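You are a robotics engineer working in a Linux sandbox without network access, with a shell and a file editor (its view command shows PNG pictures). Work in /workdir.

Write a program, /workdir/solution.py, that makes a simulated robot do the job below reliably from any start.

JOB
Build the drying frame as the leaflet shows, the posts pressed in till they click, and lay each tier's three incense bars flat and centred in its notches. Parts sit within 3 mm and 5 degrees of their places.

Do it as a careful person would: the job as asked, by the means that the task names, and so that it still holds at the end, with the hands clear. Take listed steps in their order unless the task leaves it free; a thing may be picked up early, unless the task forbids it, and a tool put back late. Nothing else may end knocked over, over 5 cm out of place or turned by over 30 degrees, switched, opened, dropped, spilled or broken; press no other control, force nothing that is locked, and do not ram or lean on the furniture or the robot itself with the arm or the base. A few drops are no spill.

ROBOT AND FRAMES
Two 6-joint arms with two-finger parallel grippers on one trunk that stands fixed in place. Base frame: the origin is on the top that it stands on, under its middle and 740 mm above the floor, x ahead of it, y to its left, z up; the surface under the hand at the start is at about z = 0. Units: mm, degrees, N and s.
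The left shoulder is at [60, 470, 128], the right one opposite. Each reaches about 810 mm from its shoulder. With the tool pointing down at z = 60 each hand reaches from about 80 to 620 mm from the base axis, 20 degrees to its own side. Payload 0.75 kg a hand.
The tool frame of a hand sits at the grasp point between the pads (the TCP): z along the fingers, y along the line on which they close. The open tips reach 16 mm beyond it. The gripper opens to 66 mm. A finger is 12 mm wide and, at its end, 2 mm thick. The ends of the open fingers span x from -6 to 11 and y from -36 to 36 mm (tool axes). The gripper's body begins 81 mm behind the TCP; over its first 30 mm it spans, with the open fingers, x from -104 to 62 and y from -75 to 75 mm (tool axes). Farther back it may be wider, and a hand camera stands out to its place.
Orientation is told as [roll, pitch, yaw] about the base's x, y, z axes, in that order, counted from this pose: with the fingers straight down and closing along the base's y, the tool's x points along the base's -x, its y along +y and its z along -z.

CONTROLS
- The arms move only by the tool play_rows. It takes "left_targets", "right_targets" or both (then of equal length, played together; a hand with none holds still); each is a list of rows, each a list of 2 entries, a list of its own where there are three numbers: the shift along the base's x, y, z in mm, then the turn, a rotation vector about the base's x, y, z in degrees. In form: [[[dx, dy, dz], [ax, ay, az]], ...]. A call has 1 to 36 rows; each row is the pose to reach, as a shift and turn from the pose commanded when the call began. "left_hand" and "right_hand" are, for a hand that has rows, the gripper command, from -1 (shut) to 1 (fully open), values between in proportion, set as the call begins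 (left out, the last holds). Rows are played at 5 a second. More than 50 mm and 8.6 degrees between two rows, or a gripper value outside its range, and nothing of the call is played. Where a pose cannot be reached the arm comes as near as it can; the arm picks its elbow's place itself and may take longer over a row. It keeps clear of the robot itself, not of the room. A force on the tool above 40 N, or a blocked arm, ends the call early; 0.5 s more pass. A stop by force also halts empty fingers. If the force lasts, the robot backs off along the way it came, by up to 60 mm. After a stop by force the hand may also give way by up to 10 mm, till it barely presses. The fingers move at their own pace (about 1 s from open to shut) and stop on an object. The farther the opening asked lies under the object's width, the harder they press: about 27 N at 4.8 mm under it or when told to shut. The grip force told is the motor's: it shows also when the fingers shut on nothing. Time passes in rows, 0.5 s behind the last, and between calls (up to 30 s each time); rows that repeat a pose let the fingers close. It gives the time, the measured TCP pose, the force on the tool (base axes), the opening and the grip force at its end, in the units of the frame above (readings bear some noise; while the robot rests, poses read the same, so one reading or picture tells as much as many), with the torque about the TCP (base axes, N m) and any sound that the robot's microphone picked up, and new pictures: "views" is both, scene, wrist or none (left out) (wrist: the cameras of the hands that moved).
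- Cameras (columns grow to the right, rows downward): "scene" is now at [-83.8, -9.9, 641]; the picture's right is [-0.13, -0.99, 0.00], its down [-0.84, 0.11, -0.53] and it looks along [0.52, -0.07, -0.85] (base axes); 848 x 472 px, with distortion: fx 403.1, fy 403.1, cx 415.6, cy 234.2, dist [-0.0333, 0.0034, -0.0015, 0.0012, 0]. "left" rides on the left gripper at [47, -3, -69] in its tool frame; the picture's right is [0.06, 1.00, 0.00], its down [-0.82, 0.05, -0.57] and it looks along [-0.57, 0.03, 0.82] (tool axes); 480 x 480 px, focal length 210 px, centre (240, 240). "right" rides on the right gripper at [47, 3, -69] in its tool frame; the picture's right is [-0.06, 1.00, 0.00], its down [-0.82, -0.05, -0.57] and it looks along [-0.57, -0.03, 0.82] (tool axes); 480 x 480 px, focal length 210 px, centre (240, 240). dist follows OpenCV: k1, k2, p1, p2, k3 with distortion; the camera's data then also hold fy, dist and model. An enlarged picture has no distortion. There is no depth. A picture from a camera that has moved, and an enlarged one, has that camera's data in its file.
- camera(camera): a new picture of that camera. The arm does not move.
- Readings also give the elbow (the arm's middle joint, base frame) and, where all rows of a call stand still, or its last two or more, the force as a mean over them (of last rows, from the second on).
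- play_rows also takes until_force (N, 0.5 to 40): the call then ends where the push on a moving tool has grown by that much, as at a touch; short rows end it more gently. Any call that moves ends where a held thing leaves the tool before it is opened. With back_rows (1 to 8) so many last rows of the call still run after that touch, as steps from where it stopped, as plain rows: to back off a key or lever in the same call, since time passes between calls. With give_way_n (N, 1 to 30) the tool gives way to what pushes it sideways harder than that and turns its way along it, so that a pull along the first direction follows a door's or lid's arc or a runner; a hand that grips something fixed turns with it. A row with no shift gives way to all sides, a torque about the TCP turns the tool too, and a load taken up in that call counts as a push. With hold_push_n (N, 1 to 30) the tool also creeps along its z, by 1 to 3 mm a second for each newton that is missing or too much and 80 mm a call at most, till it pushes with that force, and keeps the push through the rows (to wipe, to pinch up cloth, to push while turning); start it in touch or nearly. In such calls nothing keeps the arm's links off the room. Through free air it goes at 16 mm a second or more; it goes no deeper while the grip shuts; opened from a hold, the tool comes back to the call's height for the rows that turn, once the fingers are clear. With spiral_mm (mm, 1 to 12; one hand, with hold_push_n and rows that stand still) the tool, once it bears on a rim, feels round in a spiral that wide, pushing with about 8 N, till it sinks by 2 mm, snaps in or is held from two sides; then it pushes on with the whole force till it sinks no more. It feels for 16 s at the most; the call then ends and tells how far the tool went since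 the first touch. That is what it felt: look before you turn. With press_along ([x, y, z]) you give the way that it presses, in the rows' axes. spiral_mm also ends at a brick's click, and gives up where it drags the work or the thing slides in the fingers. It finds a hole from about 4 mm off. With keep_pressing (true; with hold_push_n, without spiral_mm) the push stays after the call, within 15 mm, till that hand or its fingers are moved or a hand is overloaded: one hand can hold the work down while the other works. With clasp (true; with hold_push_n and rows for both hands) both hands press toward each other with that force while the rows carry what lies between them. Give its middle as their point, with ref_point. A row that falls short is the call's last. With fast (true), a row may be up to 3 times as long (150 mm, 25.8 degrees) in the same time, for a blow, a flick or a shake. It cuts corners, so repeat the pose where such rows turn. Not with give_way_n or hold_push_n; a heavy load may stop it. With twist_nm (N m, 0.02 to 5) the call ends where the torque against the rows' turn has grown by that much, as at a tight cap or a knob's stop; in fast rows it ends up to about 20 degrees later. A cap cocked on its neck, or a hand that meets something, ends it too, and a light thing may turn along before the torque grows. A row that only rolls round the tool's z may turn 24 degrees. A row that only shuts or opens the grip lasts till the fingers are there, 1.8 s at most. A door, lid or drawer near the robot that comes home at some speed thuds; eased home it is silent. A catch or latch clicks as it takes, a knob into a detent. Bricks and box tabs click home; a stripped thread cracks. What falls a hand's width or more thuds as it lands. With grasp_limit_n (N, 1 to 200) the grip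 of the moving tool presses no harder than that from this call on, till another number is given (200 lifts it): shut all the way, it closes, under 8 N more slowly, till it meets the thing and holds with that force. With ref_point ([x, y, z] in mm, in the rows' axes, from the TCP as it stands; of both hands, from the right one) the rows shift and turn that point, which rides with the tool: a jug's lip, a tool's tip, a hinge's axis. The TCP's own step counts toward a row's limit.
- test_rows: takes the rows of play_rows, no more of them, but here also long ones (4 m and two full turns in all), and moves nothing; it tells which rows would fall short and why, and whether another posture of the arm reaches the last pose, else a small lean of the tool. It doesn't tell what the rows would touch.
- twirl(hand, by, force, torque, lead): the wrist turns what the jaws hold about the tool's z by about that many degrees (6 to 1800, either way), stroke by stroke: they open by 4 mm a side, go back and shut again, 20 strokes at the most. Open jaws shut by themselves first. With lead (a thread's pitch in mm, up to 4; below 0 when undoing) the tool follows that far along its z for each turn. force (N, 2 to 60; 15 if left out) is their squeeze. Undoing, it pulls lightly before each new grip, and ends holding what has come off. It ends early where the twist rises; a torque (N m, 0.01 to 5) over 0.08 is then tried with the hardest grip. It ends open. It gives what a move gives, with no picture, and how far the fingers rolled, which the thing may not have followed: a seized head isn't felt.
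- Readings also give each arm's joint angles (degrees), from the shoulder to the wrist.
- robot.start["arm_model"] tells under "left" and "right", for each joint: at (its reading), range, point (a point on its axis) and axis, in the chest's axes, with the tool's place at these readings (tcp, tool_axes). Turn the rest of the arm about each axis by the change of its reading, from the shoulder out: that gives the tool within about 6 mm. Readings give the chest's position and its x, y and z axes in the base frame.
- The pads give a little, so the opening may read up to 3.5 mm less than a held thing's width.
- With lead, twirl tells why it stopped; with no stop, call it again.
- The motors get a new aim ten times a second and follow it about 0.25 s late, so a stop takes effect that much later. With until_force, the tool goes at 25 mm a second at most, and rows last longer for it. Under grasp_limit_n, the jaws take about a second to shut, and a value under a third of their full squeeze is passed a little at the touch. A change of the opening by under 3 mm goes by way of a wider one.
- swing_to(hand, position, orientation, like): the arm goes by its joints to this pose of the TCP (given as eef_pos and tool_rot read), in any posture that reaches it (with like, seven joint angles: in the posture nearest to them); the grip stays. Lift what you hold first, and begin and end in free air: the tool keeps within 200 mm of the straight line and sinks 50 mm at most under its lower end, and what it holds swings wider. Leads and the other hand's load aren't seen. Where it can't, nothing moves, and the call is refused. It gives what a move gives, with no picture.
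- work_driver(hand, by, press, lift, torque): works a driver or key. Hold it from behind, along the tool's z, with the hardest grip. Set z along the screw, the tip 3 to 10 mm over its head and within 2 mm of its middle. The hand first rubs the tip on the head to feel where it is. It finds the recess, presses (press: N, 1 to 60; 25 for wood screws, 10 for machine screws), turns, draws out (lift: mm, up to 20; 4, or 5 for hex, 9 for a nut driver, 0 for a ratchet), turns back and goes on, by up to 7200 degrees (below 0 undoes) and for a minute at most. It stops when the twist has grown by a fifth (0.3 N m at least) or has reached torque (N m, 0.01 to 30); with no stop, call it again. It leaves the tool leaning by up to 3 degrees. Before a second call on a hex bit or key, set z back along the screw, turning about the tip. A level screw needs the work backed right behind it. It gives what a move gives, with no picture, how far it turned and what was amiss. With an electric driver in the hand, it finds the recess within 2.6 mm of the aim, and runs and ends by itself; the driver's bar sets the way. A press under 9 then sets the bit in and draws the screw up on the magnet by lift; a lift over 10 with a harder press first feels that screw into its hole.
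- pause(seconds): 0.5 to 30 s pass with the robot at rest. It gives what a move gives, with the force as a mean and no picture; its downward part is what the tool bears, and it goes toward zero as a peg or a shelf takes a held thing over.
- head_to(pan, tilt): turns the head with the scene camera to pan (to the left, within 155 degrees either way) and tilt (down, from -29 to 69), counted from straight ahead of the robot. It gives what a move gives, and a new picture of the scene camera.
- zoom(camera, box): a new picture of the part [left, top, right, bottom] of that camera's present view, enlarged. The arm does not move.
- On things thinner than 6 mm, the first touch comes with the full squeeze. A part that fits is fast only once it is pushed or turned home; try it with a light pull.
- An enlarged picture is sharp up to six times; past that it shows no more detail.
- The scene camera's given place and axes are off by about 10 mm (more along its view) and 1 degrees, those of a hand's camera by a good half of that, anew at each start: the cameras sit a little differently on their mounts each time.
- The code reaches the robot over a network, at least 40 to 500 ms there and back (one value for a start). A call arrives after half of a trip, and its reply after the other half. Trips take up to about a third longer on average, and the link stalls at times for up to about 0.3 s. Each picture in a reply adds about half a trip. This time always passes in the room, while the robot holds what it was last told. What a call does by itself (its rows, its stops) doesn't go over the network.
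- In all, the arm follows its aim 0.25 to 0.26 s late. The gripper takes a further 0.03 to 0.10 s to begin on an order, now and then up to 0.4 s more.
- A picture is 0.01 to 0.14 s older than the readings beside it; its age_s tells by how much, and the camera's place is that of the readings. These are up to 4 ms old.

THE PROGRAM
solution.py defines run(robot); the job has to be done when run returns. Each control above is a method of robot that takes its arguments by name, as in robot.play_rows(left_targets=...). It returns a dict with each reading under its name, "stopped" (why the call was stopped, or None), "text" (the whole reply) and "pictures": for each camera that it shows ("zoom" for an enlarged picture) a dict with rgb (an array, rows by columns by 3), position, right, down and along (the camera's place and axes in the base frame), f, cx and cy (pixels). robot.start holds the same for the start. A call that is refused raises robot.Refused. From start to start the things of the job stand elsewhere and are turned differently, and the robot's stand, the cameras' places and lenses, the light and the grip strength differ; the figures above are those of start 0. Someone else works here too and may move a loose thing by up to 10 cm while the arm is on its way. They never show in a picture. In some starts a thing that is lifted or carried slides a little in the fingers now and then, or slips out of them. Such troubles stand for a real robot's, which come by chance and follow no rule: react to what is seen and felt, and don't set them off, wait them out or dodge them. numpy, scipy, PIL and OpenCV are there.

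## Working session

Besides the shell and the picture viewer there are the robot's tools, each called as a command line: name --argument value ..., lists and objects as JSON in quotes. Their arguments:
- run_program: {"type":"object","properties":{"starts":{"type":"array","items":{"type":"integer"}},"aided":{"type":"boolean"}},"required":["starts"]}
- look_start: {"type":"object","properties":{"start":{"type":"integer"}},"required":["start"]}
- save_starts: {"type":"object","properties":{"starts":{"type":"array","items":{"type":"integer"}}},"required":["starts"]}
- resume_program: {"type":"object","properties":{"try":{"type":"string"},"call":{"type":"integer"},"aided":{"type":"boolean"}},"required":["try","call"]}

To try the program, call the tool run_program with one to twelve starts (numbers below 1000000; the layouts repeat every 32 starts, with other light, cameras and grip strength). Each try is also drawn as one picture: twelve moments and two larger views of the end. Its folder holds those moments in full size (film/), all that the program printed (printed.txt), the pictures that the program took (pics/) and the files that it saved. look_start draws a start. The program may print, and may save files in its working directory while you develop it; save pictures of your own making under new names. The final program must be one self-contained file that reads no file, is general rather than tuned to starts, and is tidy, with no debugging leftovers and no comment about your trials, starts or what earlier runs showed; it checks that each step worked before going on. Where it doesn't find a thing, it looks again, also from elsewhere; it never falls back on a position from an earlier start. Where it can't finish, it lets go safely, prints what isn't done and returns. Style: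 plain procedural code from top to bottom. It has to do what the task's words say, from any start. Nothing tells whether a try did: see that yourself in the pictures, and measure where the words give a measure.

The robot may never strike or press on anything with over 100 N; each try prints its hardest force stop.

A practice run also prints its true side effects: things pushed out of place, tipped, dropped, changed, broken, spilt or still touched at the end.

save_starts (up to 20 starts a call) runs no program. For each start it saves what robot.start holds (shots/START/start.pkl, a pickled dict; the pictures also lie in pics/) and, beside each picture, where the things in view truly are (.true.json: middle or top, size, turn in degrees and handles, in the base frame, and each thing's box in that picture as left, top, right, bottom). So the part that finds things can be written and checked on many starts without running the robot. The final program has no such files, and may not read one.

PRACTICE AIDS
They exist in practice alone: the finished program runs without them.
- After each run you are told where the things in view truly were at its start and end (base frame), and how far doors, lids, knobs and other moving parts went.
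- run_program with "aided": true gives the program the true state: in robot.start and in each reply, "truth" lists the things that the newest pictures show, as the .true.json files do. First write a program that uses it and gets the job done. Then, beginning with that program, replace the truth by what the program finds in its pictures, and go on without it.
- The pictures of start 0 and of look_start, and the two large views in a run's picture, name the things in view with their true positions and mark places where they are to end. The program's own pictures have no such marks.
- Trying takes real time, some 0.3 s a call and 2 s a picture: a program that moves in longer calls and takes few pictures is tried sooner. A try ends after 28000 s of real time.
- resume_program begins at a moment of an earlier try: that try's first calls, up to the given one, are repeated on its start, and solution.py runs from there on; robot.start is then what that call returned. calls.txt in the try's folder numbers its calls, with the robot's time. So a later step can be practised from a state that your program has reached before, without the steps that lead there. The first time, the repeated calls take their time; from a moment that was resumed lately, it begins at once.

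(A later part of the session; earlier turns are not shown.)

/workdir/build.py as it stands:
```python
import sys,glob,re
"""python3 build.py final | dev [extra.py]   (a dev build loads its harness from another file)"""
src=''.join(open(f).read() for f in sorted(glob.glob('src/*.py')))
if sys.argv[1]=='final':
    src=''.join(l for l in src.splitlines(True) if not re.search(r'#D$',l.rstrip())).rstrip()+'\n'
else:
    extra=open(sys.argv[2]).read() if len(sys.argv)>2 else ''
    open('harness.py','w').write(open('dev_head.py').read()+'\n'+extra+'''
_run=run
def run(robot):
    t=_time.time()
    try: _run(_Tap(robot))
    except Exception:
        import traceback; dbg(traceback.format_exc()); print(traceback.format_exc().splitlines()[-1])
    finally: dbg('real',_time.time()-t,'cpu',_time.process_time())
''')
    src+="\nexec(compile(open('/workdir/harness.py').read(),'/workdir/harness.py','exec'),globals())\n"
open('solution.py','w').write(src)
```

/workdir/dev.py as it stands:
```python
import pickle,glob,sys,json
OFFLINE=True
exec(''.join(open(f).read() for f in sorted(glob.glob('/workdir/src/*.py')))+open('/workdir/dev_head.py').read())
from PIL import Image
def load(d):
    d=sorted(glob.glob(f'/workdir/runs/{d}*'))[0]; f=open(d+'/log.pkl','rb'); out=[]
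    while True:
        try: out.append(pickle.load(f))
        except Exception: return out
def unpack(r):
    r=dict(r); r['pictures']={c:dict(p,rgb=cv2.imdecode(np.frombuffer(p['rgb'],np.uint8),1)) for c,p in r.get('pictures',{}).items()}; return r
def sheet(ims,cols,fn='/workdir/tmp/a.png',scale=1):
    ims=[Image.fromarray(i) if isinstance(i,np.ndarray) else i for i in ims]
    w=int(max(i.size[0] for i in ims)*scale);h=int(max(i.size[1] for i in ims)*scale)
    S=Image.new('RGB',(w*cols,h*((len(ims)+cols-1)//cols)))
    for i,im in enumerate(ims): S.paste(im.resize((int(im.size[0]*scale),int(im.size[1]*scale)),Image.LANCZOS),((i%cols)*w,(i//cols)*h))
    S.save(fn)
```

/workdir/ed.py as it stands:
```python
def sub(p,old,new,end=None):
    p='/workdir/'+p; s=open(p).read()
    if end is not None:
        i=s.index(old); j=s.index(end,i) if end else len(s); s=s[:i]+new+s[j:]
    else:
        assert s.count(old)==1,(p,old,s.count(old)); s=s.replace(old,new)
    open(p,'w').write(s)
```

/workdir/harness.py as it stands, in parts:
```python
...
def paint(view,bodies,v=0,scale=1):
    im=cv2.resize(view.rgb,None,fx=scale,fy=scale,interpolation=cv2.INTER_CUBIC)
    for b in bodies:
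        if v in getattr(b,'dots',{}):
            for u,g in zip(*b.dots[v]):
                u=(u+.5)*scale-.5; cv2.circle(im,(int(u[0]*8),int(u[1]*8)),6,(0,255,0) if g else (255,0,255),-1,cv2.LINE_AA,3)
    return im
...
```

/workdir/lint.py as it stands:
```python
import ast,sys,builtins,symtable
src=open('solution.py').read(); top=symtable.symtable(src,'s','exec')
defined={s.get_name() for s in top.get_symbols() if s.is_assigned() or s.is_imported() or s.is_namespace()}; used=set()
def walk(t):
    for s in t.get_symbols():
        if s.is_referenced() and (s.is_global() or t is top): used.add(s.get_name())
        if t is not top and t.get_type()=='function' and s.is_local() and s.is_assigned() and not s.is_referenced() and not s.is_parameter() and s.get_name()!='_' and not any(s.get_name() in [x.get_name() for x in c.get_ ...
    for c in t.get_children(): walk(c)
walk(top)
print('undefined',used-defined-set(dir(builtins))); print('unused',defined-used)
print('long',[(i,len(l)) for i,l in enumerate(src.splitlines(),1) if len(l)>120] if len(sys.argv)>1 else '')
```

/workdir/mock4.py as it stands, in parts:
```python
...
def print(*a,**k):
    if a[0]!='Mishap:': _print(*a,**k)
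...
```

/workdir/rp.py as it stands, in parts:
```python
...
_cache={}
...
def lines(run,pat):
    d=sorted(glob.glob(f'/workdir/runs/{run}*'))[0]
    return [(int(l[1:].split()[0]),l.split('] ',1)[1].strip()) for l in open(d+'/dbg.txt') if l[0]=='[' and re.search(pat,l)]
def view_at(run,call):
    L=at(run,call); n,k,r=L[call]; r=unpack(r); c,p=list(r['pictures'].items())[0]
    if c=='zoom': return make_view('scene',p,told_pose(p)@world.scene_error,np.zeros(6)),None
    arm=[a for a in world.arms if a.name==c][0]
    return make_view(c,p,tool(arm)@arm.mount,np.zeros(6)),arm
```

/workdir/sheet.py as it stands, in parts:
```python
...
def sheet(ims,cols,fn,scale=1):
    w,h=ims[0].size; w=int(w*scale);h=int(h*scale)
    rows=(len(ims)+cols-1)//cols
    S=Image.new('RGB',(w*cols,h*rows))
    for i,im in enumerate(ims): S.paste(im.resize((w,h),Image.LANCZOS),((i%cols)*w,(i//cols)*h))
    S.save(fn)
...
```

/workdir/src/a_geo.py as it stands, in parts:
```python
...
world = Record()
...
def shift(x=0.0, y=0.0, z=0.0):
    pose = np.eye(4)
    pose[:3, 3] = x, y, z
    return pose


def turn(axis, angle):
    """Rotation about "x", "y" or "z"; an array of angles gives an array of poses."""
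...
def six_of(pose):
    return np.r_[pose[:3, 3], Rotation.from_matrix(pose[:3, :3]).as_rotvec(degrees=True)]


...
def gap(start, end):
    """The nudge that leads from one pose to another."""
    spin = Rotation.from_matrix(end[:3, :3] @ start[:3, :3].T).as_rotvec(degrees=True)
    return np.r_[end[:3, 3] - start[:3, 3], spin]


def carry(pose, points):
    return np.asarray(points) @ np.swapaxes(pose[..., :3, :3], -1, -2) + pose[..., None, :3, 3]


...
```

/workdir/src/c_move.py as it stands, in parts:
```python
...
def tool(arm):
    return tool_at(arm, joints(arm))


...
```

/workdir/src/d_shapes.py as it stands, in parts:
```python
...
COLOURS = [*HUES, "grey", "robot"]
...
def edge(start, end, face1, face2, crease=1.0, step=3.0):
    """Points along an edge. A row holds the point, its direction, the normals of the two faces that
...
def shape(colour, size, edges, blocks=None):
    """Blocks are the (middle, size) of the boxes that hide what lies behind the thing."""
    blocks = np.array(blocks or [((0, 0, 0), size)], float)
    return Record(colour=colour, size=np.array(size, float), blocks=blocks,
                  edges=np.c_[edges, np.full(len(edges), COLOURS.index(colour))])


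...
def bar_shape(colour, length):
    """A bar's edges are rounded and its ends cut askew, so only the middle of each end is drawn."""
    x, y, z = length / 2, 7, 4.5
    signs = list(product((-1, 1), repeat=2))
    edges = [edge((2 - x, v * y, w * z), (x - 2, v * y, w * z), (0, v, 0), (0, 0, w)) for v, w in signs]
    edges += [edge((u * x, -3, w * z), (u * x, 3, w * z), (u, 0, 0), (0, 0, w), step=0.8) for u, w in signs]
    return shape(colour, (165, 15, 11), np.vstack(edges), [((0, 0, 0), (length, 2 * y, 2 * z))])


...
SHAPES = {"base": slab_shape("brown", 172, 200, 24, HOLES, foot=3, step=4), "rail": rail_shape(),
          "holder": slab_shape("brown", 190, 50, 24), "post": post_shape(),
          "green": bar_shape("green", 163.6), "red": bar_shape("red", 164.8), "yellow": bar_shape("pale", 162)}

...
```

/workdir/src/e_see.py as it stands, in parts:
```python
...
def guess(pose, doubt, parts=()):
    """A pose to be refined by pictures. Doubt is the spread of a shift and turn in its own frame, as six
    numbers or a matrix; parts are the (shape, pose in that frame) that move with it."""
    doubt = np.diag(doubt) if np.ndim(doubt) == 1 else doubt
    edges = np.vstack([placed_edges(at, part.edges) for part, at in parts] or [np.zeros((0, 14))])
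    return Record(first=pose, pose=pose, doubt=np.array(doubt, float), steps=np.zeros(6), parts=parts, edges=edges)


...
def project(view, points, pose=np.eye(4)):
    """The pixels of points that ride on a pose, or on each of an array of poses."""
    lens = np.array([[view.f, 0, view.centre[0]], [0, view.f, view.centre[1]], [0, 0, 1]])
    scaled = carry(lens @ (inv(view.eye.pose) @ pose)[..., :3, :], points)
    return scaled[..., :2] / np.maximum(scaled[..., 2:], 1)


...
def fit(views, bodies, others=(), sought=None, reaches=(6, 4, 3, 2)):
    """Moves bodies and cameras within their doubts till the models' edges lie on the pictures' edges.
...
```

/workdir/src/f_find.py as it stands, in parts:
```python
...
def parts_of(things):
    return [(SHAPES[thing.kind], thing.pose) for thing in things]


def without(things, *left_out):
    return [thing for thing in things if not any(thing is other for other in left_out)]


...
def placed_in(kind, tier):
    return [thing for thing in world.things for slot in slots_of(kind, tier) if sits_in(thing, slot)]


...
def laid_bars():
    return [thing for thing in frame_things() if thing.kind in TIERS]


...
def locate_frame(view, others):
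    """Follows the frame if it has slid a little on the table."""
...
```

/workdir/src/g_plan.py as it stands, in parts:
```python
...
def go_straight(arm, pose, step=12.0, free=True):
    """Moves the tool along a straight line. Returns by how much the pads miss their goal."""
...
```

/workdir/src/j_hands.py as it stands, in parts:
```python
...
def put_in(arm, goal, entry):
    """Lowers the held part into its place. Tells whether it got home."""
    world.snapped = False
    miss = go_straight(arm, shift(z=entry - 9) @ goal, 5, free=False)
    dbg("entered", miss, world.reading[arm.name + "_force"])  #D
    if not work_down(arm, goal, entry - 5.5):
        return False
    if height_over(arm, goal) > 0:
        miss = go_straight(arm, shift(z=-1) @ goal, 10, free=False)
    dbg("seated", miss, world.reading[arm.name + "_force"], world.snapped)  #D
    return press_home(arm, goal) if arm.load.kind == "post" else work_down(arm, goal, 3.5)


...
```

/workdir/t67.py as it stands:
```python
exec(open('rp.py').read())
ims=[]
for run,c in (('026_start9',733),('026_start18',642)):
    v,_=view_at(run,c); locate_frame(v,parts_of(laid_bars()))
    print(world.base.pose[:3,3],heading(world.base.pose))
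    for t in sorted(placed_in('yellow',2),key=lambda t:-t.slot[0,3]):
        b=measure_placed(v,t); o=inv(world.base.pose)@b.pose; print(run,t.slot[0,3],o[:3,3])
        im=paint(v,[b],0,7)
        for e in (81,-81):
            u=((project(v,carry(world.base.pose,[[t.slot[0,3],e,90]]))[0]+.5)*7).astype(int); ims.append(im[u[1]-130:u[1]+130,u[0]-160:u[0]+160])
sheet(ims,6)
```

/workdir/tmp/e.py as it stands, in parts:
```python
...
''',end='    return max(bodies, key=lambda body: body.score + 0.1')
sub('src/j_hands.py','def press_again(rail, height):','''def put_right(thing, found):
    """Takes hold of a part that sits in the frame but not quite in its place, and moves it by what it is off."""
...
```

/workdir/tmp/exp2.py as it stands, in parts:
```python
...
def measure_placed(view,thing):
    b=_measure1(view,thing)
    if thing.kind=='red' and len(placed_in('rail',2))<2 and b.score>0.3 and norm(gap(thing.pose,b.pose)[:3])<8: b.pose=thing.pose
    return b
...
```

View /workdir/tmp/a.png

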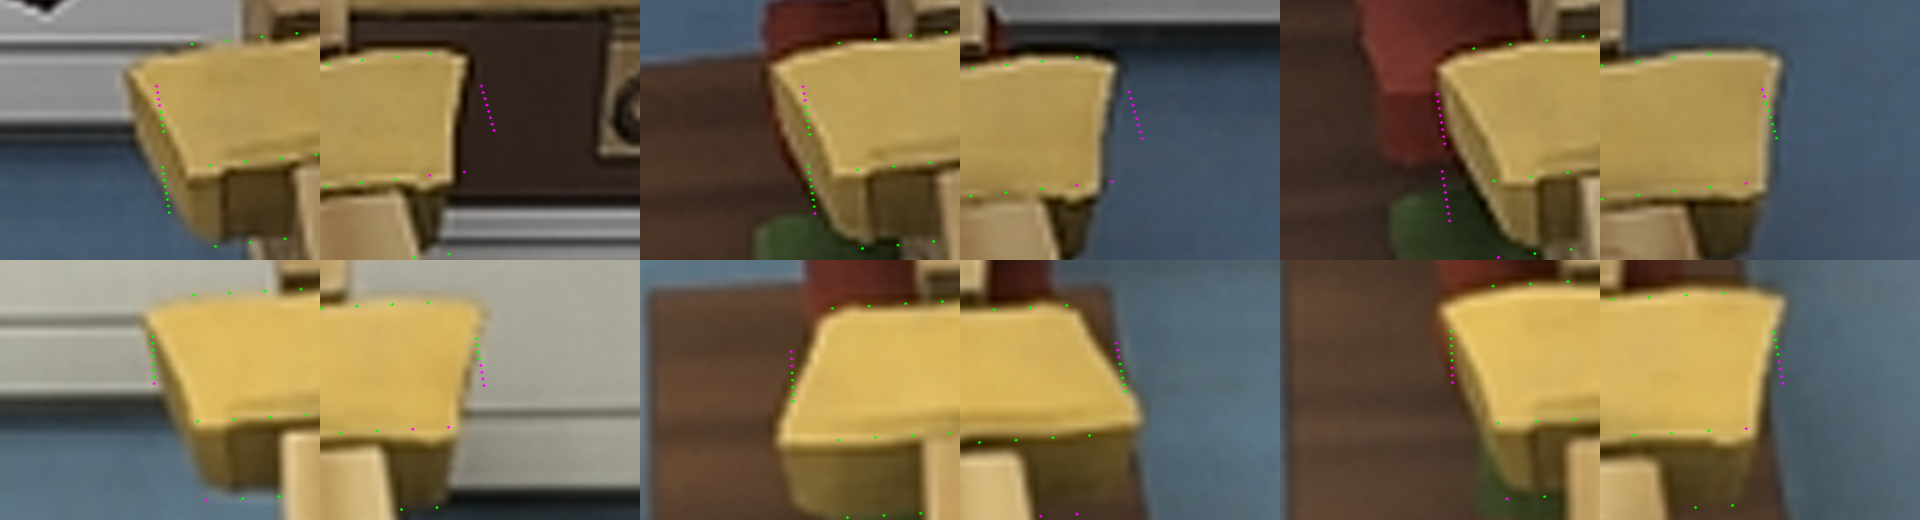

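```bash
cd /workdir; cat > t68.py <<'EOF'
exec(open('rp.py').read())
dbg=lambda *a:None
ims=[]
for run in ('027_start130','027_start131'):
  for kind,tier in (('green',0),('red',1)):
    cs=[c for c,l in lines(run,' placed '+kind)]; c=[c for c in cs if cs.count(c)==3][0]
    v,_=view_at(run,c); locate_frame(v,parts_of(laid_bars()))
    for t in sorted(placed_in(kind,tier),key=lambda t:-t.slot[0,3]):
        b=measure_placed(v,t); v.rgb0=v.rgb; v.rgb=(255*(v.rgb/255)**.6).astype(np.uint8)
        im=paint(v,[b],0,7); v.rgb=v.rgb0
        for e in (81,-81):
            u=((project(v,carry(world.base.pose,[[t.slot[0,3],e,t.slot[2,3]+2]]))[0]+.5)*7).astype(int); ims.append(im[u[1]-120:u[1]+120,u[0]-150:u[0]+150])
sheet(ims,6)
EOF
python3 t68.py
```

```text
(no output)
```

View /workdir/tmp/a.png

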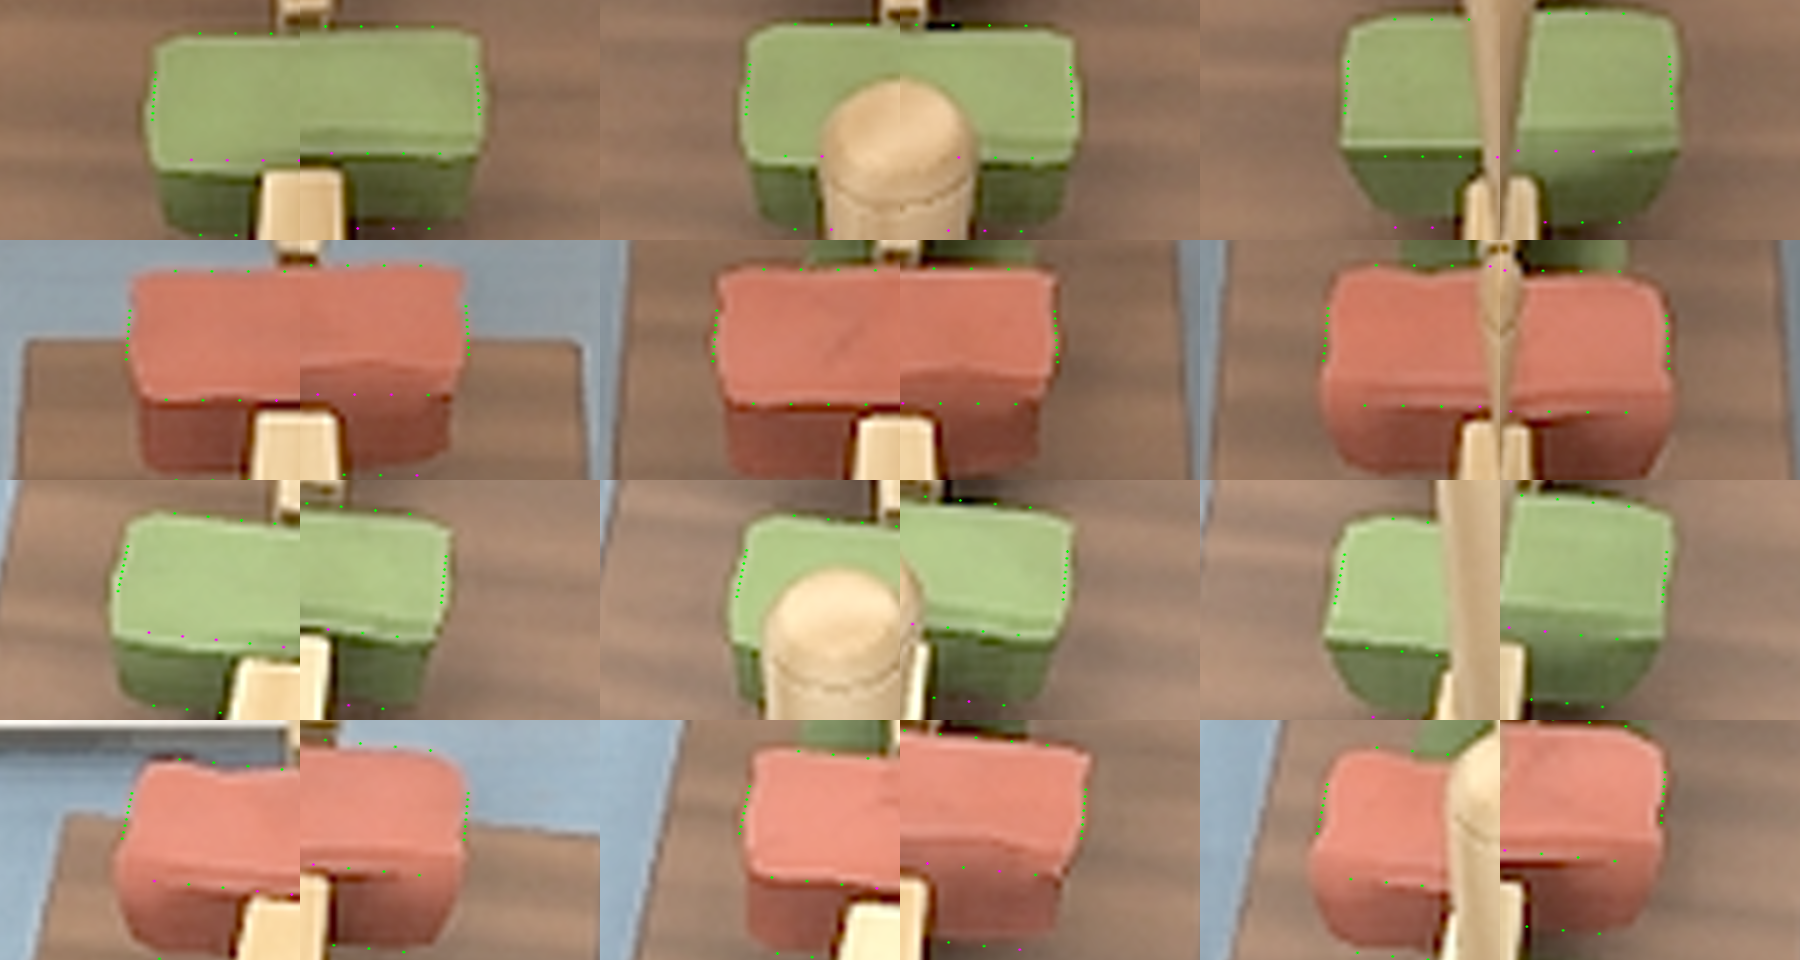

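```bash
cd /workdir; cat > t69.py <<'EOF'
exec(open('rp.py').read())
dbg=lambda *a:None
def one_end(colour,length,u,hw=1.2):
    x,y,z=length/2,7,4.5; signs=list(product((-1,1),repeat=2))
    e=[edge((2-x,v*y,w*z),(x-2,v*y,w*z),(0,v,0),(0,0,w)) for v,w in signs]
    e+=[edge((u*x,-hw,w*z),(u*x,hw,w*z),(u,0,0),(0,0,w),step=0.3) for w in (-1,1)]
    return shape(colour,(165,15,11),np.vstack(e),[((0,0,0),(length,2*y,2*z))])
R={}
for run in sys.argv[1:]:
  for kind,tier in (('green',0),('red',1),('yellow',2)):
    cs=[c for c,l in lines(run,' placed '+kind)]; cs=[c for c in cs if cs.count(c)==3]
    if not cs: continue
    v,_=view_at(run,cs[0]); locate_frame(v,parts_of(laid_bars())); S=SHAPES[kind]; L0={'green':163.6,'red':164.8,'yellow':161}[kind]
    for t in placed_in(kind,tier):
        b=measure_placed(v,t); o=[]
        for u in (1,-1):
            g=guess(b.pose,[3,.1,.01,.01,.01,.01],[(one_end(COLOURS[int(S.edges[0,13])],L0,u),np.eye(4))]); fit([v],[g],parts_of(without(world.things,t)),sought=[]); o.append(six_of(inv(b.pose)@g.pose)[0])
        R.setdefault(kind,[]).append((L0+o[0]-o[1],(o[0]+o[1])/2))
  _cache.clear()
for k,v in R.items():
    v=np.array(v); print(k,len(v),'length',np.median(v[:,0]).round(2),v[:,0].std().round(2),'centre err sd',v[:,1].std().round(2),np.abs(v[:,1]).max().round(2)); print(np.sort(v[:,0]).round(1))
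EOF
python3 t69.py 027_start128 027_start130 027_start131 027_start133 027_start134 025_start13 025_start16 025_start17 025_start19 025_start4 026_start9 026_start18
```

```text
green 36 length 164.35 0.29 centre err sd 0.25 0.48
[163.5 163.5 163.7 163.8 163.9 164.1 164.2 164.2 164.3 164.3 164.3 164.3 164.3 164.3 164.3 164.3 164.4 164.4 164.4 164.4 164.4 164.4 164.4 164.5 164.5 164.5 164.5 164.5 164.5 164.5 164.5 164.6 164.6
 164.7 164.7 164.7]
red 36 length 164.54 0.27 centre err sd 0.16 0.6
[163.7 163.9 163.9 164.2 164.4 164.4 164.4 164.4 164.5 164.5 164.5 164.5 164.5 164.5 164.5 164.5 164.5 164.5 164.6 164.6 164.6 164.6 164.6 164.6 164.6 164.6 164.6 164.6 164.6 164.7 164.7 164.7 164.7
 164.8 164.9 165.3]
yellow 35 length 160.43 0.67 centre err sd 0.48 1.46
[159.3 159.4 159.4 160.  160.  160.1 160.2 160.2 160.2 160.3 160.3 160.3 160.3 160.3 160.4 160.4 160.4 160.4 160.4 160.5 160.5 160.6 160.7 160.7 160.8 160.8 160.9 161.1 161.2 161.2 161.3 161.3 161.6
 162.3 162.3]
```

```bash
cd /workdir; python3 - <<'EOF'
from ed import sub
sub('src/d_shapes.py','edge((u * x, -3, w * z), (u * x, 3, w * z), (u, 0, 0), (0, 0, w), step=0.8)','edge((u * x, -1.6, w * z), (u * x, 1.6, w * z), (u, 0, 0), (0, 0, w), step=0.4)')
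sub('src/d_shapes.py','bar_shape("green", 163.6), "red": bar_shape("red", 164.8), "yellow": bar_shape("pale", 162)','bar_shape("green", 164.3), "red": bar_shape("red", 164.5), "yellow": bar_shape("pale", 160.4)')
sub('src/d_shapes.py',"its ends cut askew, so","its ends may be cut askew, so")
EOF
python3 t69.py 027_start128 027_start130 027_start131 027_start133 027_start134 025_start13 025_start16 025_start17 025_start19 025_start4 026_start9 026_start18 | grep length; python3 t67.py
```

```text
green 36 length 164.36 0.28 centre err sd 0.09 0.33
red 36 length 164.53 0.26 centre err sd 0.09 0.38
yellow 35 length 160.4 0.67 centre err sd 0.3 0.9
[0 1750.9] frame [0.01 0.1  0.   0.   0.   0.04] [0.88]
[419.92 -40.38  12.  ] 7.660614393094805
026_start9 34.0 [33.4   0.95 88.49]
026_start9 0.0 [-1.08  0.44 88.49]
026_start9 -34.0 [-35.26  -1.57  88.49]
[0 1414.2] frame [-0.02 -0.01  0.    0.    0.    0.  ] [0.91]
[419.34 -27.65  12.  ] 2.645975903449151
026_start18 34.0 [34.26  0.69 88.5 ]
026_start18 0.0 [-0.63  0.28 88.5 ]
026_start18 -34.0 [-33.33  -1.01  88.5 ]
```

```bash
cd /workdir; python3 lint.py x | tail -3; python3 build.py dev
```

```text
undefined {'dbg', 'snap', 'checkpoint'}
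unused {'run'}
long [(945, 137), (958, 140), (1738, 134), (1882, 165), (1886, 121), (1947, 125)]
```

run_program --starts '[129,135,136,138,139,140]' --aided true

```text
start 129: the program ran to its end; ended at 1301 s after 574 calls; force stops 0; side effects: none; picture: runs/028_start129/film.png
truly, at the start (base frame, mm): drying frame base middle [421.0, -43.0, 12.0], turned -80.0 degrees; notched rail middle [429.0, 104.0, 14.0], turned -4.0 degrees; notched rail middle [379.0, -194.0, 14.0], turned -2.0 degrees; fresh pine bar middle [134.0, 109.0, 6.0], turned 110.0 degrees; fresh pine bar middle [249.0, 214.0, 6.0], turned 93.0 degrees; fresh pine bar middle [299.0, 217.0, 6.0], turned -97.0 degrees; notched rail middle [423.0, 150.0, 14.0], turned -2.0 degrees; notched rail middle [433.0, -236.0, 14.0], turned -1.0 degrees; fresh rose bar middle [215.0, -20.0, 6.0], turned -92.0 degrees; fresh rose bar middle [93.0, -154.0, 6.0], turned 46.0 degrees; fresh rose bar middle [264.0, 29.0, 6.0], turned -99.0 degrees; notched rail middle [412.0, 200.0, 14.0], turned -3.0 degrees; notched rail middle [403.0, -290.0, 14.0], turned -6.0 degrees; fresh sandalwood bar middle [197.0, -288.0, 6.0], turned -81.0 degrees; fresh sandalwood bar middle [260.0, -339.0, 6.0], turned -91.0 degrees; fresh sandalwood bar middle [514.0, -400.0, 6.0], turned -145.0 degrees
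truly, at the end (base frame, mm): drying frame base middle [421.0, -42.0, 12.0], turned -80.0 degrees; notched rail middle [432.0, -102.0, 94.0], turned 10.0 degrees; notched rail middle [432.0, -101.0, 66.0], turned 10.0 degrees; fresh pine bar middle [421.0, -42.0, 45.0], turned 100.0 degrees; fresh pine bar middle [387.0, -48.0, 45.0], turned 100.0 degrees; fresh pine bar middle [453.0, -36.0, 45.0], turned -80.0 degrees; notched rail middle [411.0, 17.0, 94.0], turned -170.0 degrees; notched rail middle [411.0, 17.0, 66.0], turned 10.0 degrees; fresh rose bar middle [389.0, -47.0, 73.0], turned 100.0 degrees; fresh rose bar middle [422.0, -40.0, 73.0], turned 100.0 degrees; fresh rose bar middle [454.0, -36.0, 73.0], turned -80.0 degrees; notched rail middle [411.0, 16.0, 38.0], turned -170.0 degrees; notched rail middle [431.0, -101.0, 38.0], turned -170.0 degrees; fresh sandalwood bar middle [454.0, -38.0, 101.0], turned -80.0 degrees; fresh sandalwood bar middle [389.0, -48.0, 101.0], turned 100.0 degrees; fresh sandalwood bar middle [421.0, -44.0, 101.0], turned -80.0 degrees
Mishap: the rail is not where it was
The frame is built and filled.

start 135: the program ran to its end; ended at 1297 s after 559 calls; force stops 0; side effects: none; picture: runs/028_start135/film.png
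truly, at the start (base frame, mm): drying frame base middle [379.0, -57.0, 12.0], turned -88.0 degrees; notched rail middle [407.0, 415.0, 14.0], turned -63.0 degrees; notched rail middle [360.0, -190.0, 14.0], turned 0.0 degrees; fresh pine bar middle [48.0, 229.0, 6.0], turned 16.0 degrees; fresh pine bar middle [192.0, 212.0, 6.0], turned -90.0 degrees; fresh pine bar middle [245.0, 177.0, 6.0], turned 99.0 degrees; notched rail middle [363.0, 151.0, 14.0], turned 21.0 degrees; notched rail middle [302.0, -331.0, 14.0], turned -91.0 degrees; fresh rose bar middle [103.0, -71.0, 6.0], turned -109.0 degrees; fresh rose bar middle [181.0, -37.0, 6.0], turned -95.0 degrees; fresh rose bar middle [230.0, -71.0, 6.0], turned -85.0 degrees; notched rail middle [269.0, 366.0, 14.0], turned -5.0 degrees; notched rail middle [528.0, -328.0, 14.0], turned -153.0 degrees; fresh sandalwood bar middle [103.0, -267.0, 6.0], turned 51.0 degrees; fresh sandalwood bar middle [195.0, -275.0, 6.0], turned -87.0 degrees; fresh sandalwood bar middle [364.0, -345.0, 6.0], turned 108.0 degrees
truly, at the end (base frame, mm): drying frame base middle [378.0, -57.0, 12.0], turned -88.0 degrees; notched rail middle [375.0, 3.0, 66.0], turned 2.0 degrees; notched rail middle [380.0, -116.0, 94.0], turned 2.0 degrees; fresh pine bar middle [378.0, -56.0, 45.0], turned -88.0 degrees; fresh pine bar middle [344.0, -57.0, 45.0], turned 92.0 degrees; fresh pine bar middle [411.0, -56.0, 45.0], turned -88.0 degrees; notched rail middle [376.0, 2.0, 94.0], turned -178.0 degrees; notched rail middle [380.0, -116.0, 38.0], turned -178.0 degrees; fresh rose bar middle [344.0, -58.0, 73.0], turned -88.0 degrees; fresh rose bar middle [378.0, -56.0, 73.0], turned 92.0 degrees; fresh rose bar middle [412.0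, -57.0, 73.0], turned 92.0 degrees; notched rail middle [376.0, 2.0, 38.0], turned -178.0 degrees; notched rail middle [380.0, -116.0, 66.0], turned -178.0 degrees; fresh sandalwood bar middle [413.0, -56.0, 101.0], turned -88.0 degrees; fresh sandalwood bar middle [345.0, -58.0, 101.0], turned 92.0 degrees; fresh sandalwood bar middle [378.0, -57.0, 101.0], turned -88.0 degrees
Mishap: the rail is not where it was
The frame is built and filled.

start 136: the program ran to its end; ended at 1587 s after 652 calls; force stops 0; side effects: none; picture: runs/028_start136/film.png
truly, at the start (base frame, mm): drying frame base middle [411.0, -45.0, 12.0], turned -90.0 degrees; notched rail middle [421.0, 84.0, 14.0], turned 0.0 degrees; notched rail middle [410.0, -186.0, 14.0], turned 4.0 degrees; fresh pine bar middle [328.0, 383.0, 6.0], turned 176.0 degrees; fresh pine bar middle [199.0, 162.0, 6.0], turned -80.0 degrees; fresh pine bar middle [276.0, 181.0, 6.0], turned -75.0 degrees; notched rail middle [415.0, 126.0, 14.0], turned -2.0 degrees; notched rail middle [378.0, -234.0, 14.0], turned -3.0 degrees; fresh rose bar middle [200.0, -63.0, 6.0], turned -95.0 degrees; fresh rose bar middle [247.0, -40.0, 6.0], turned -86.0 degrees; fresh rose bar middle [286.0, -73.0, 6.0], turned 92.0 degrees; notched rail middle [403.0, 175.0, 14.0], turned 6.0 degrees; notched rail middle [423.0, -350.0, 14.0], turned -40.0 degrees; fresh sandalwood bar middle [73.0, -132.0, 6.0], turned -71.0 degrees; fresh sandalwood bar middle [256.0, -287.0, 6.0], turned -104.0 degrees; fresh sandalwood bar middle [191.0, -314.0, 6.0], turned 84.0 degrees
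truly, at the end (base frame, mm): drying frame base middle [411.0, -44.0, 12.0], turned -90.0 degrees; notched rail middle [411.0, -104.0, 94.0], turned -180.0 degrees; notched rail middle [411.0, -104.0, 66.0], turned 180.0 degrees; fresh pine bar middle [376.0, -44.0, 45.0], turned -90.0 degrees; fresh pine bar middle [410.0, -45.0, 45.0], turned 90.0 degrees; fresh pine bar middle [444.0, -43.0, 45.0], turned -90.0 degrees; notched rail middle [411.0, 15.0, 94.0], turned 180.0 degrees; notched rail middle [411.0, 15.0, 66.0], turned -180.0 degrees; fresh rose bar middle [411.0, -44.0, 73.0], turned 90.0 degrees; fresh rose bar middle [376.0, -44.0, 73.0], turned -90.0 degrees; fresh rose bar middle [444.0, -44.0, 73.0], turned -90.0 degrees; notched rail middle [410.0, 15.0, 38.0], turned -180.0 degrees; notched rail middle [410.0, -104.0, 38.0], turned 0.0 degrees; fresh sandalwood bar middle [412.0, -44.0, 101.0], turned -90.0 degrees; fresh sandalwood bar middle [446.0, -45.0, 101.0], turned 89.0 degrees; fresh sandalwood bar middle [377.0, -45.0, 101.0], turned 90.0 degrees
Mishap: the rail has slipped out
Mishap: the rail has slipped out
Mishap: the rail is not where it was
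The frame is built and filled.

start 138: the program ran to its end; ended at 1344 s after 539 calls; force stops 0; side effects: none; picture: runs/028_start138/film.png
truly, at the start (base frame, mm): drying frame base middle [407.0, -24.0, 12.0], turned -93.0 degrees; notched rail middle [106.0, 117.0, 14.0], turned 121.0 degrees; notched rail middle [436.0, -233.0, 14.0], turned 174.0 degrees; fresh pine bar middle [396.0, 206.0, 6.0], turned 173.0 degrees; fresh pine bar middle [248.0, 185.0, 6.0], turned -88.0 degrees; fresh pine bar middle [286.0, 165.0, 6.0], turned -87.0 degrees; notched rail middle [429.0, 133.0, 14.0], turned -12.0 degrees; notched rail middle [534.0, -340.0, 14.0], turned -5.0 degrees; fresh rose bar middle [191.0, -72.0, 6.0], turned -95.0 degrees; fresh rose bar middle [234.0, -10.0, 6.0], turned -86.0 degrees; fresh rose bar middle [283.0, -46.0, 6.0], turned -94.0 degrees; notched rail middle [144.0, 311.0, 14.0], turned 15.0 degrees; notched rail middle [392.0, -281.0, 14.0], turned 1.0 degrees; fresh sandalwood bar middle [243.0, -231.0, 6.0], turned 88.0 degrees; fresh sandalwood bar middle [41.0, -162.0, 6.0], turned -138.0 degrees; fresh sandalwood bar middle [281.0, -267.0, 6.0], turned -93.0 degrees
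truly, at the end (base frame, mm): drying frame base middle [407.0, -23.0, 12.0], turned -93.0 degrees; notched rail middle [404.0, -82.0, 38.0], turned -3.0 degrees; notched rail middle [411.0, 38.0, 94.0], turned 177.0 degrees; fresh pine bar middle [408.0, -23.0, 45.0], turned 87.0 degrees; fresh pine bar middle [442.0, -26.0, 45.0], turned 87.0 degrees; fresh pine bar middle [374.0, -21.0, 45.0], turned 87.0 degrees; notched rail middle [411.0, 37.0, 66.0], turned -3.0 degrees; notched rail middle [404.0, -82.0, 66.0], turned -3.0 degrees; fresh rose bar middle [408.0, -22.0, 73.0], turned 87.0 degrees; fresh rose bar middle [374.0, -21.0, 73.0], turned -93.0 degrees; fresh rose bar middle [441.0, -24.0, 73.0], turned 87.0 degrees; notched rail middle [411.0, 37.0, 38.0], turned 177.0 degrees; notched rail middle [404.0, -83.0, 94.0], turned -3.0 degrees; fresh sandalwood bar middle [442.0, -24.0, 101.0], turned 87.0 degrees; fresh sandalwood bar middle [373.0, -21.0, 101.0], turned 87.0 degrees; fresh sandalwood bar middle [408.0, -22.0, 101.0], turned -94.0 degrees
The frame is built and filled.

start 139: the program ran to its end; ended at 1300 s after 569 calls; force stops 0; side effects: none; picture: runs/028_start139/film.png
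truly, at the start (base frame, mm): drying frame base middle [428.0, -35.0, 12.0], turned -94.0 degrees; notched rail middle [442.0, 110.0, 14.0], turned -2.0 degrees; notched rail middle [442.0, -196.0, 14.0], turned 2.0 degrees; fresh pine bar middle [158.0, 201.0, 6.0], turned -127.0 degrees; fresh pine bar middle [249.0, 155.0, 6.0], turned -85.0 degrees; fresh pine bar middle [287.0, 155.0, 6.0], turned -90.0 degrees; notched rail middle [395.0, 159.0, 14.0], turned -2.0 degrees; notched rail middle [389.0, -251.0, 14.0], turned -2.0 degrees; fresh rose bar middle [173.0, -32.0, 6.0], turned 65.0 degrees; fresh rose bar middle [243.0, -45.0, 6.0], turned -90.0 degrees; fresh rose bar middle [289.0, -86.0, 6.0], turned 80.0 degrees; notched rail middle [522.0, 353.0, 14.0], turned 174.0 degrees; notched rail middle [443.0, -320.0, 14.0], turned 2.0 degrees; fresh sandalwood bar middle [128.0, -224.0, 6.0], turned 57.0 degrees; fresh sandalwood bar middle [396.0, -394.0, 6.0], turned -175.0 degrees; fresh sandalwood bar middle [235.0, -256.0, 6.0], turned 87.0 degrees
truly, at the end (base frame, mm): drying frame base middle [428.0, -34.0, 12.0], turned -95.0 degrees; notched rail middle [433.0, 25.0, 66.0], turned -5.0 degrees; notched rail middle [422.0, -94.0, 66.0], turned 175.0 degrees; fresh pine bar middle [429.0, -34.0, 45.0], turned 85.0 degrees; fresh pine bar middle [395.0, -32.0, 45.0], turned 85.0 degrees; fresh pine bar middle [462.0, -36.0, 45.0], turned 85.0 degrees; notched rail middle [433.0, 25.0, 94.0], turned 175.0 degrees; notched rail middle [423.0, -94.0, 94.0], turned 175.0 degrees; fresh rose bar middle [394.0, -31.0, 73.0], turned -95.0 degrees; fresh rose bar middle [428.0, -34.0, 73.0], turned -95.0 degrees; fresh rose bar middle [461.0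, -38.0, 73.0], turned 85.0 degrees; notched rail middle [433.0, 25.0, 38.0], turned -5.0 degrees; notched rail middle [423.0, -93.0, 38.0], turned 175.0 degrees; fresh sandalwood bar middle [393.0, -32.0, 101.0], turned -95.0 degrees; fresh sandalwood bar middle [462.0, -37.0, 101.0], turned 85.0 degrees; fresh sandalwood bar middle [428.0, -35.0, 101.0], turned -95.0 degrees
Mishap: the rail is not where it was
The frame is built and filled.

start 140: the program ran to its end; ended at 1354 s after 538 calls; force stops 0; side effects: none; picture: runs/028_start140/film.png
truly, at the start (base frame, mm): drying frame base middle [403.0, -34.0, 12.0], turned -88.0 degrees; notched rail middle [386.0, 148.0, 14.0], turned -12.0 degrees; notched rail middle [384.0, -185.0, 14.0], turned 6.0 degrees; fresh pine bar middle [146.0, 123.0, 6.0], turned -79.0 degrees; fresh pine bar middle [217.0, 160.0, 6.0], turned -99.0 degrees; fresh pine bar middle [285.0, 166.0, 6.0], turned -90.0 degrees; notched rail middle [442.0, 359.0, 14.0], turned 34.0 degrees; notched rail middle [403.0, -234.0, 14.0], turned 0.0 degrees; fresh rose bar middle [202.0, -96.0, 6.0], turned -89.0 degrees; fresh rose bar middle [242.0, -63.0, 6.0], turned -97.0 degrees; fresh rose bar middle [285.0, -28.0, 6.0], turned -92.0 degrees; notched rail middle [410.0, 204.0, 14.0], turned 0.0 degrees; notched rail middle [426.0, -329.0, 14.0], turned -7.0 degrees; fresh sandalwood bar middle [61.0, -177.0, 6.0], turned 96.0 degrees; fresh sandalwood bar middle [252.0, -254.0, 6.0], turned -87.0 degrees; fresh sandalwood bar middle [287.0, -245.0, 6.0], turned -90.0 degrees
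truly, at the end (base frame, mm): drying frame base middle [403.0, -34.0, 12.0], turned -88.0 degrees; notched rail middle [401.0, 27.0, 38.0], turned -178.0 degrees; notched rail middle [404.0, -94.0, 94.0], turned 2.0 degrees; fresh pine bar middle [403.0, -33.0, 45.0], turned -88.0 degrees; fresh pine bar middle [369.0, -36.0, 45.0], turned 92.0 degrees; fresh pine bar middle [436.0, -32.0, 45.0], turned 92.0 degrees; notched rail middle [402.0, 25.0, 66.0], turned 2.0 degrees; notched rail middle [405.0, -93.0, 66.0], turned -178.0 degrees; fresh rose bar middle [437.0, -31.0, 73.0], turned -88.0 degrees; fresh rose bar middle [369.0, -35.0, 73.0], turned 91.0 degrees; fresh rose bar middle [403.0, -35.0, 73.0], turned -88.0 degrees; notched rail middle [401.0, 25.0, 94.0], turned 2.0 degrees; notched rail middle [405.0, -94.0, 38.0], turned -178.0 degrees; fresh sandalwood bar middle [368.0, -36.0, 101.0], turned 92.0 degrees; fresh sandalwood bar middle [402.0, -35.0, 101.0], turned 92.0 degrees; fresh sandalwood bar middle [438.0, -33.0, 101.0], turned 91.0 degrees
Mishap: the rail is not where it was
The frame is built and filled.
```

```bash
cd /workdir; cat > chk.py <<'EOF'
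exec(open('rp.py').read())
for d in sorted(glob.glob(f'runs/{sys.argv[1]}*')):
    run=d[5:]; L=load(run); T=[r['truth'] for n,k,r in L if n=='zoom' and r.get('truth')][-1]; T=T['things'] if isinstance(T,dict) else T
    b=[t for t in T if 'base' in t['name']][0]; rails=np.array([t['centre'] for t in T if 'rail' in t['name'] and t['centre'][2]>30])
    if len(rails)<6: print(run,'rails',len(rails)); continue
    ctr=(rails[:,:2].mean(0)*2+b['centre'][:2])/3; dv=rails[rails[:,1]>ctr[1]].mean(0)-rails[rails[:,1]<ctr[1]].mean(0); R=turn('z',np.degrees(np.arctan2(-dv[0],dv[1])))[:2,:2]
    e=[]
    for t in T:
        if 'bar' in t['name']:
            o=R.T@(t['centre'][:2]-ctr); z={'p':45,'r':73,'s':101}[t['name'][6]]; e.append(norm([o[0]-34*round(o[0]/34),o[1],t['centre'][2]-z]))
    txt=open(d+'/dbg.txt').read()
    print(run,len(e),np.sort(e)[::-1][:3].round(1),'railz',sorted(rails[:,2].astype(int).tolist()),{k:txt.count(k) for k in('put right','sway','MISHAP','thud','STOPPED','snap','REFUSED','False [')if txt.count(k)})
EOF
python3 chk.py 028; grep -h "SOUND" runs/028*/dbg.txt | cut -d']' -f2- | sed 's/[0-9.]\+//g' | sort | uniq -c
```

```text
028_start129 9 [2.4 1.8 1.8] railz [38, 38, 66, 66, 94, 94] {'put right': 1, 'sway': 1, 'MISHAP': 1, 'snap': 4, 'False [': 53}
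028_start135 9 [1.4 1.2 1.1] railz [38, 38, 66, 66, 94, 94] {'put right': 1, 'sway': 2, 'MISHAP': 1, 'snap': 4, 'False [': 40}
028_start136 9 [1.5 1.4 1.3] railz [38, 38, 66, 66, 94, 94] {'MISHAP': 3, 'STOPPED': 2, 'snap': 4, 'False [': 94}
028_start138 9 [1.5 1.  0.9] railz [38, 38, 66, 66, 94, 94] {'put right': 1, 'sway': 1, 'snap': 4, 'False [': 28}
028_start139 9 [1.3 1.2 1.2] railz [38, 38, 66, 66, 94, 94] {'MISHAP': 1, 'snap': 4, 'False [': 45}
028_start140 9 [2.1 1.5 1.4] railz [38, 38, 66, 66, 94, 94] {'sway': 1, 'MISHAP': 1, 'snap': 4, 'False [': 36}
     24  SOUND snap
```

```bash
cd /workdir; python3 - <<'EOF'
from ed import sub
sub('src/j_hands.py','''    miss = go_straight(arm, shift(z=entry - 9) @ goal, 5, free=False)
    dbg("entered", miss, ''','''    go_straight(arm, shift(z=entry - 9) @ goal, 5, free=False)
    dbg("entered", gap(shift(z=entry - 9) @ goal, tool(arm))[:3], ''')
sub('src/j_hands.py','''        miss = go_straight(arm, shift(z=-1) @ goal, 10, free=False)
    dbg("seated", miss, ''','''        go_straight(arm, shift(z=-1) @ goal, 10, free=False)
    dbg("seated", gap(goal, tool(arm))[:3], ''')
EOF
cat src/a_geo.py src/b_kin.py; (echo "STOP_AFTER=-1; DROP_MAX=1; SEED=1; DROP_P=lambda kind,tier: 0.5 if kind=='post' else 0"; cat inject.py) > tmp/x.py; python3 build.py dev tmp/x.py
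```

```text
"""Builds the drying frame: four posts, then three tiers of two rails and three incense bars.

Lengths are in mm and angles in degrees. Poses are 4x4 matrices in the robot's base frame. A part's own
frame sits in its middle, with x along its length.
"""
from itertools import product
from types import SimpleNamespace as Record

import cv2
import numpy as np
from numpy.linalg import inv, norm
from scipy.spatial.transform import Rotation

world = Record()


class Trouble(Exception):
    """A step did not work out."""


# ---------------------------------------------------------------- geometry

def unit(v):
    v = np.asarray(v, float)
    return v / np.maximum(norm(v, axis=-1, keepdims=True), 1e-9)


def shift(x=0.0, y=0.0, z=0.0):
    pose = np.eye(4)
    pose[:3, 3] = x, y, z
    return pose


def turn(axis, angle):
    """Rotation about "x", "y" or "z"; an array of angles gives an array of poses."""
    i, j = {"x": (1, 2), "y": (2, 0), "z": (0, 1)}[axis]
    angle = np.radians(angle)
    pose = np.tile(np.eye(4), np.shape(angle) + (1, 1))
    pose[..., i, i] = pose[..., j, j] = np.cos(angle)
    pose[..., j, i] = np.sin(angle)
    pose[..., i, j] = -np.sin(angle)
    return pose


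def pose_of(six):
    """The pose of a shift and a rotation vector."""
    pose = shift(*six[:3])
    pose[:3, :3] = cv2.Rodrigues(np.radians(six[3:]))[0]
    return pose


def six_of(pose):
    return np.r_[pose[:3, 3], Rotation.from_matrix(pose[:3, :3]).as_rotvec(degrees=True)]


def nudged(pose, six):
    """The pose shifted along, and turned in place about, the base frame's axes."""
    moved = pose_of(six)
    moved[:3, :3] = moved[:3, :3] @ pose[:3, :3]
    moved[:3, 3] += pose[:3, 3]
    return moved


def gap(start, end):
    """The nudge that leads from one pose to another."""
    spin = Rotation.from_matrix(end[:3, :3] @ start[:3, :3].T).as_rotvec(degrees=True)
    return np.r_[end[:3, 3] - start[:3, 3], spin]


def carry(pose, points):
    return np.asarray(points) @ np.swapaxes(pose[..., :3, :3], -1, -2) + pose[..., None, :3, 3]


def heading(pose):
    return np.degrees(np.arctan2(pose[1, 0], pose[0, 0]))


# ---------------------------------------------------------------- kinematics

SIDES = {"left": 1, "right": -1}
UPPER_ARM, FOREARM, HAND = np.array([59.55, 0.0, 300.0]), 300.0, 199.75
JOINT_AXES = "zyyzyz"
JOINT_LOW = np.array([-165, -95, 25, -165, -98, -168])
JOINT_HIGH = np.array([165, 66, 168, 165, 120, 168])
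DOWN = turn("y", 180)


def links(arm, q):
    """The frames after each of the six joints, and the tool's."""
    q = np.asarray(q, float)
    offsets = [shift(*arm.shoulder), shift(), shift(*UPPER_ARM), shift(z=FOREARM), shift(), shift()]
    frames, frame = [], np.eye(4)
    for joint, (axis, offset) in enumerate(zip(JOINT_AXES, offsets)):
        frame = frame @ offset @ turn(axis, q[..., joint])
        frames.append(frame)
    return frames + [frame @ shift(z=HAND)]


def tool_at(arm, q):
    return links(arm, q)[-1]


def joints_for(arm, pose):
    """Joint angles for a tool pose or an array of them, elbow up; NaN where it is out of reach."""
    wrist = pose[..., :3, 3] - HAND * pose[..., :3, 2] - arm.shoulder
    out, up = np.hypot(wrist[..., 0], wrist[..., 1]), wrist[..., 2]
    upper, kink = norm(UPPER_ARM), np.arctan2(UPPER_ARM[0], UPPER_ARM[2])
    cosine = (out ** 2 + up ** 2 - upper ** 2 - FOREARM ** 2) / (2 * upper * FOREARM)
    bend = np.arccos(np.where(np.abs(cosine) <= 1, cosine, np.nan))
    lean = np.arctan2(out, up) - np.arctan2(FOREARM * np.sin(bend), upper + FOREARM * np.cos(bend))
    q1, q2, q3 = np.degrees([np.arctan2(wrist[..., 1], wrist[..., 0]), lean - kink, bend + kink])
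    rest = turn("y", -q2 - q3) @ turn("z", -q1) @ pose
    q4, q5, q6 = np.degrees([np.arctan2(rest[..., 1, 2], rest[..., 0, 2]),
                             np.arccos(np.clip(rest[..., 2, 2], -1, 1)),
                             np.arctan2(rest[..., 2, 1], -rest[..., 2, 0])])
    return np.stack([q1, q2, q3, q4, q5, q6], -1)


def jacobian(arm, q):
    """The tool's nudge for one degree of each joint."""
    frames = links(arm, q)
    axes = np.array([frame[:3, "xyz".index(axis)] for frame, axis in zip(frames, JOINT_AXES)])
    levers = frames[-1][:3, 3] - np.array([frame[:3, 3] for frame in frames[:6]])
    return np.vstack([np.radians(np.cross(axes, levers)).T, axes.T])


def weight_torques(arm, q):
    """Roughly what the arm's own weight puts on each joint, in N m."""
    frames = links(arm, q)
    origins = [frame[:3, 3] for frame in frames]
    masses = [(1, 0.8, (origins[1] + origins[2]) / 2), (3, 0.9, (origins[2] + origins[3]) / 2),
              (5, 0.75, carry(frames[6], [[-15, 0, -100]])[0])]
    torques = np.zeros(6)
    for joint, axis in enumerate(JOINT_AXES):
        moment = sum(mass * (centre - origins[joint]) for last, mass, centre in masses if joint <= last)
        axle = frames[joint][:3, "xyz".index(axis)]
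        torques[joint] = 9.81e-3 * (moment[0] * axle[1] - moment[1] * axle[0])
    return torques


def read_pose(arm):
    pose = shift(*world.reading[arm.name + "_eef_pos"])
    pose[:3, :3] = Rotation.from_euler("xyz", world.reading[arm.name + "_tool_rot"], degrees=True).as_matrix()
    return pose @ DOWN


def read_joints(arm):
    """The motors' angles, made finer by the tool pose that is read with them."""
    q = np.array(world.reading[arm.name + "_joint angles"])[[0, 1, 3, 4, 5, 6]]
    q = q * ([-1, 1, 1, -1, 1, -1] if arm.name == "left" else 1)
    weights = np.array([0.5, 0.5, 0.5, 1, 1, 1])
    slope = jacobian(arm, q) * weights[:, None]
    miss = gap(tool_at(arm, q), read_pose(arm)) * weights
    return q + np.linalg.solve(slope.T @ slope + np.eye(6), slope.T @ miss)
```

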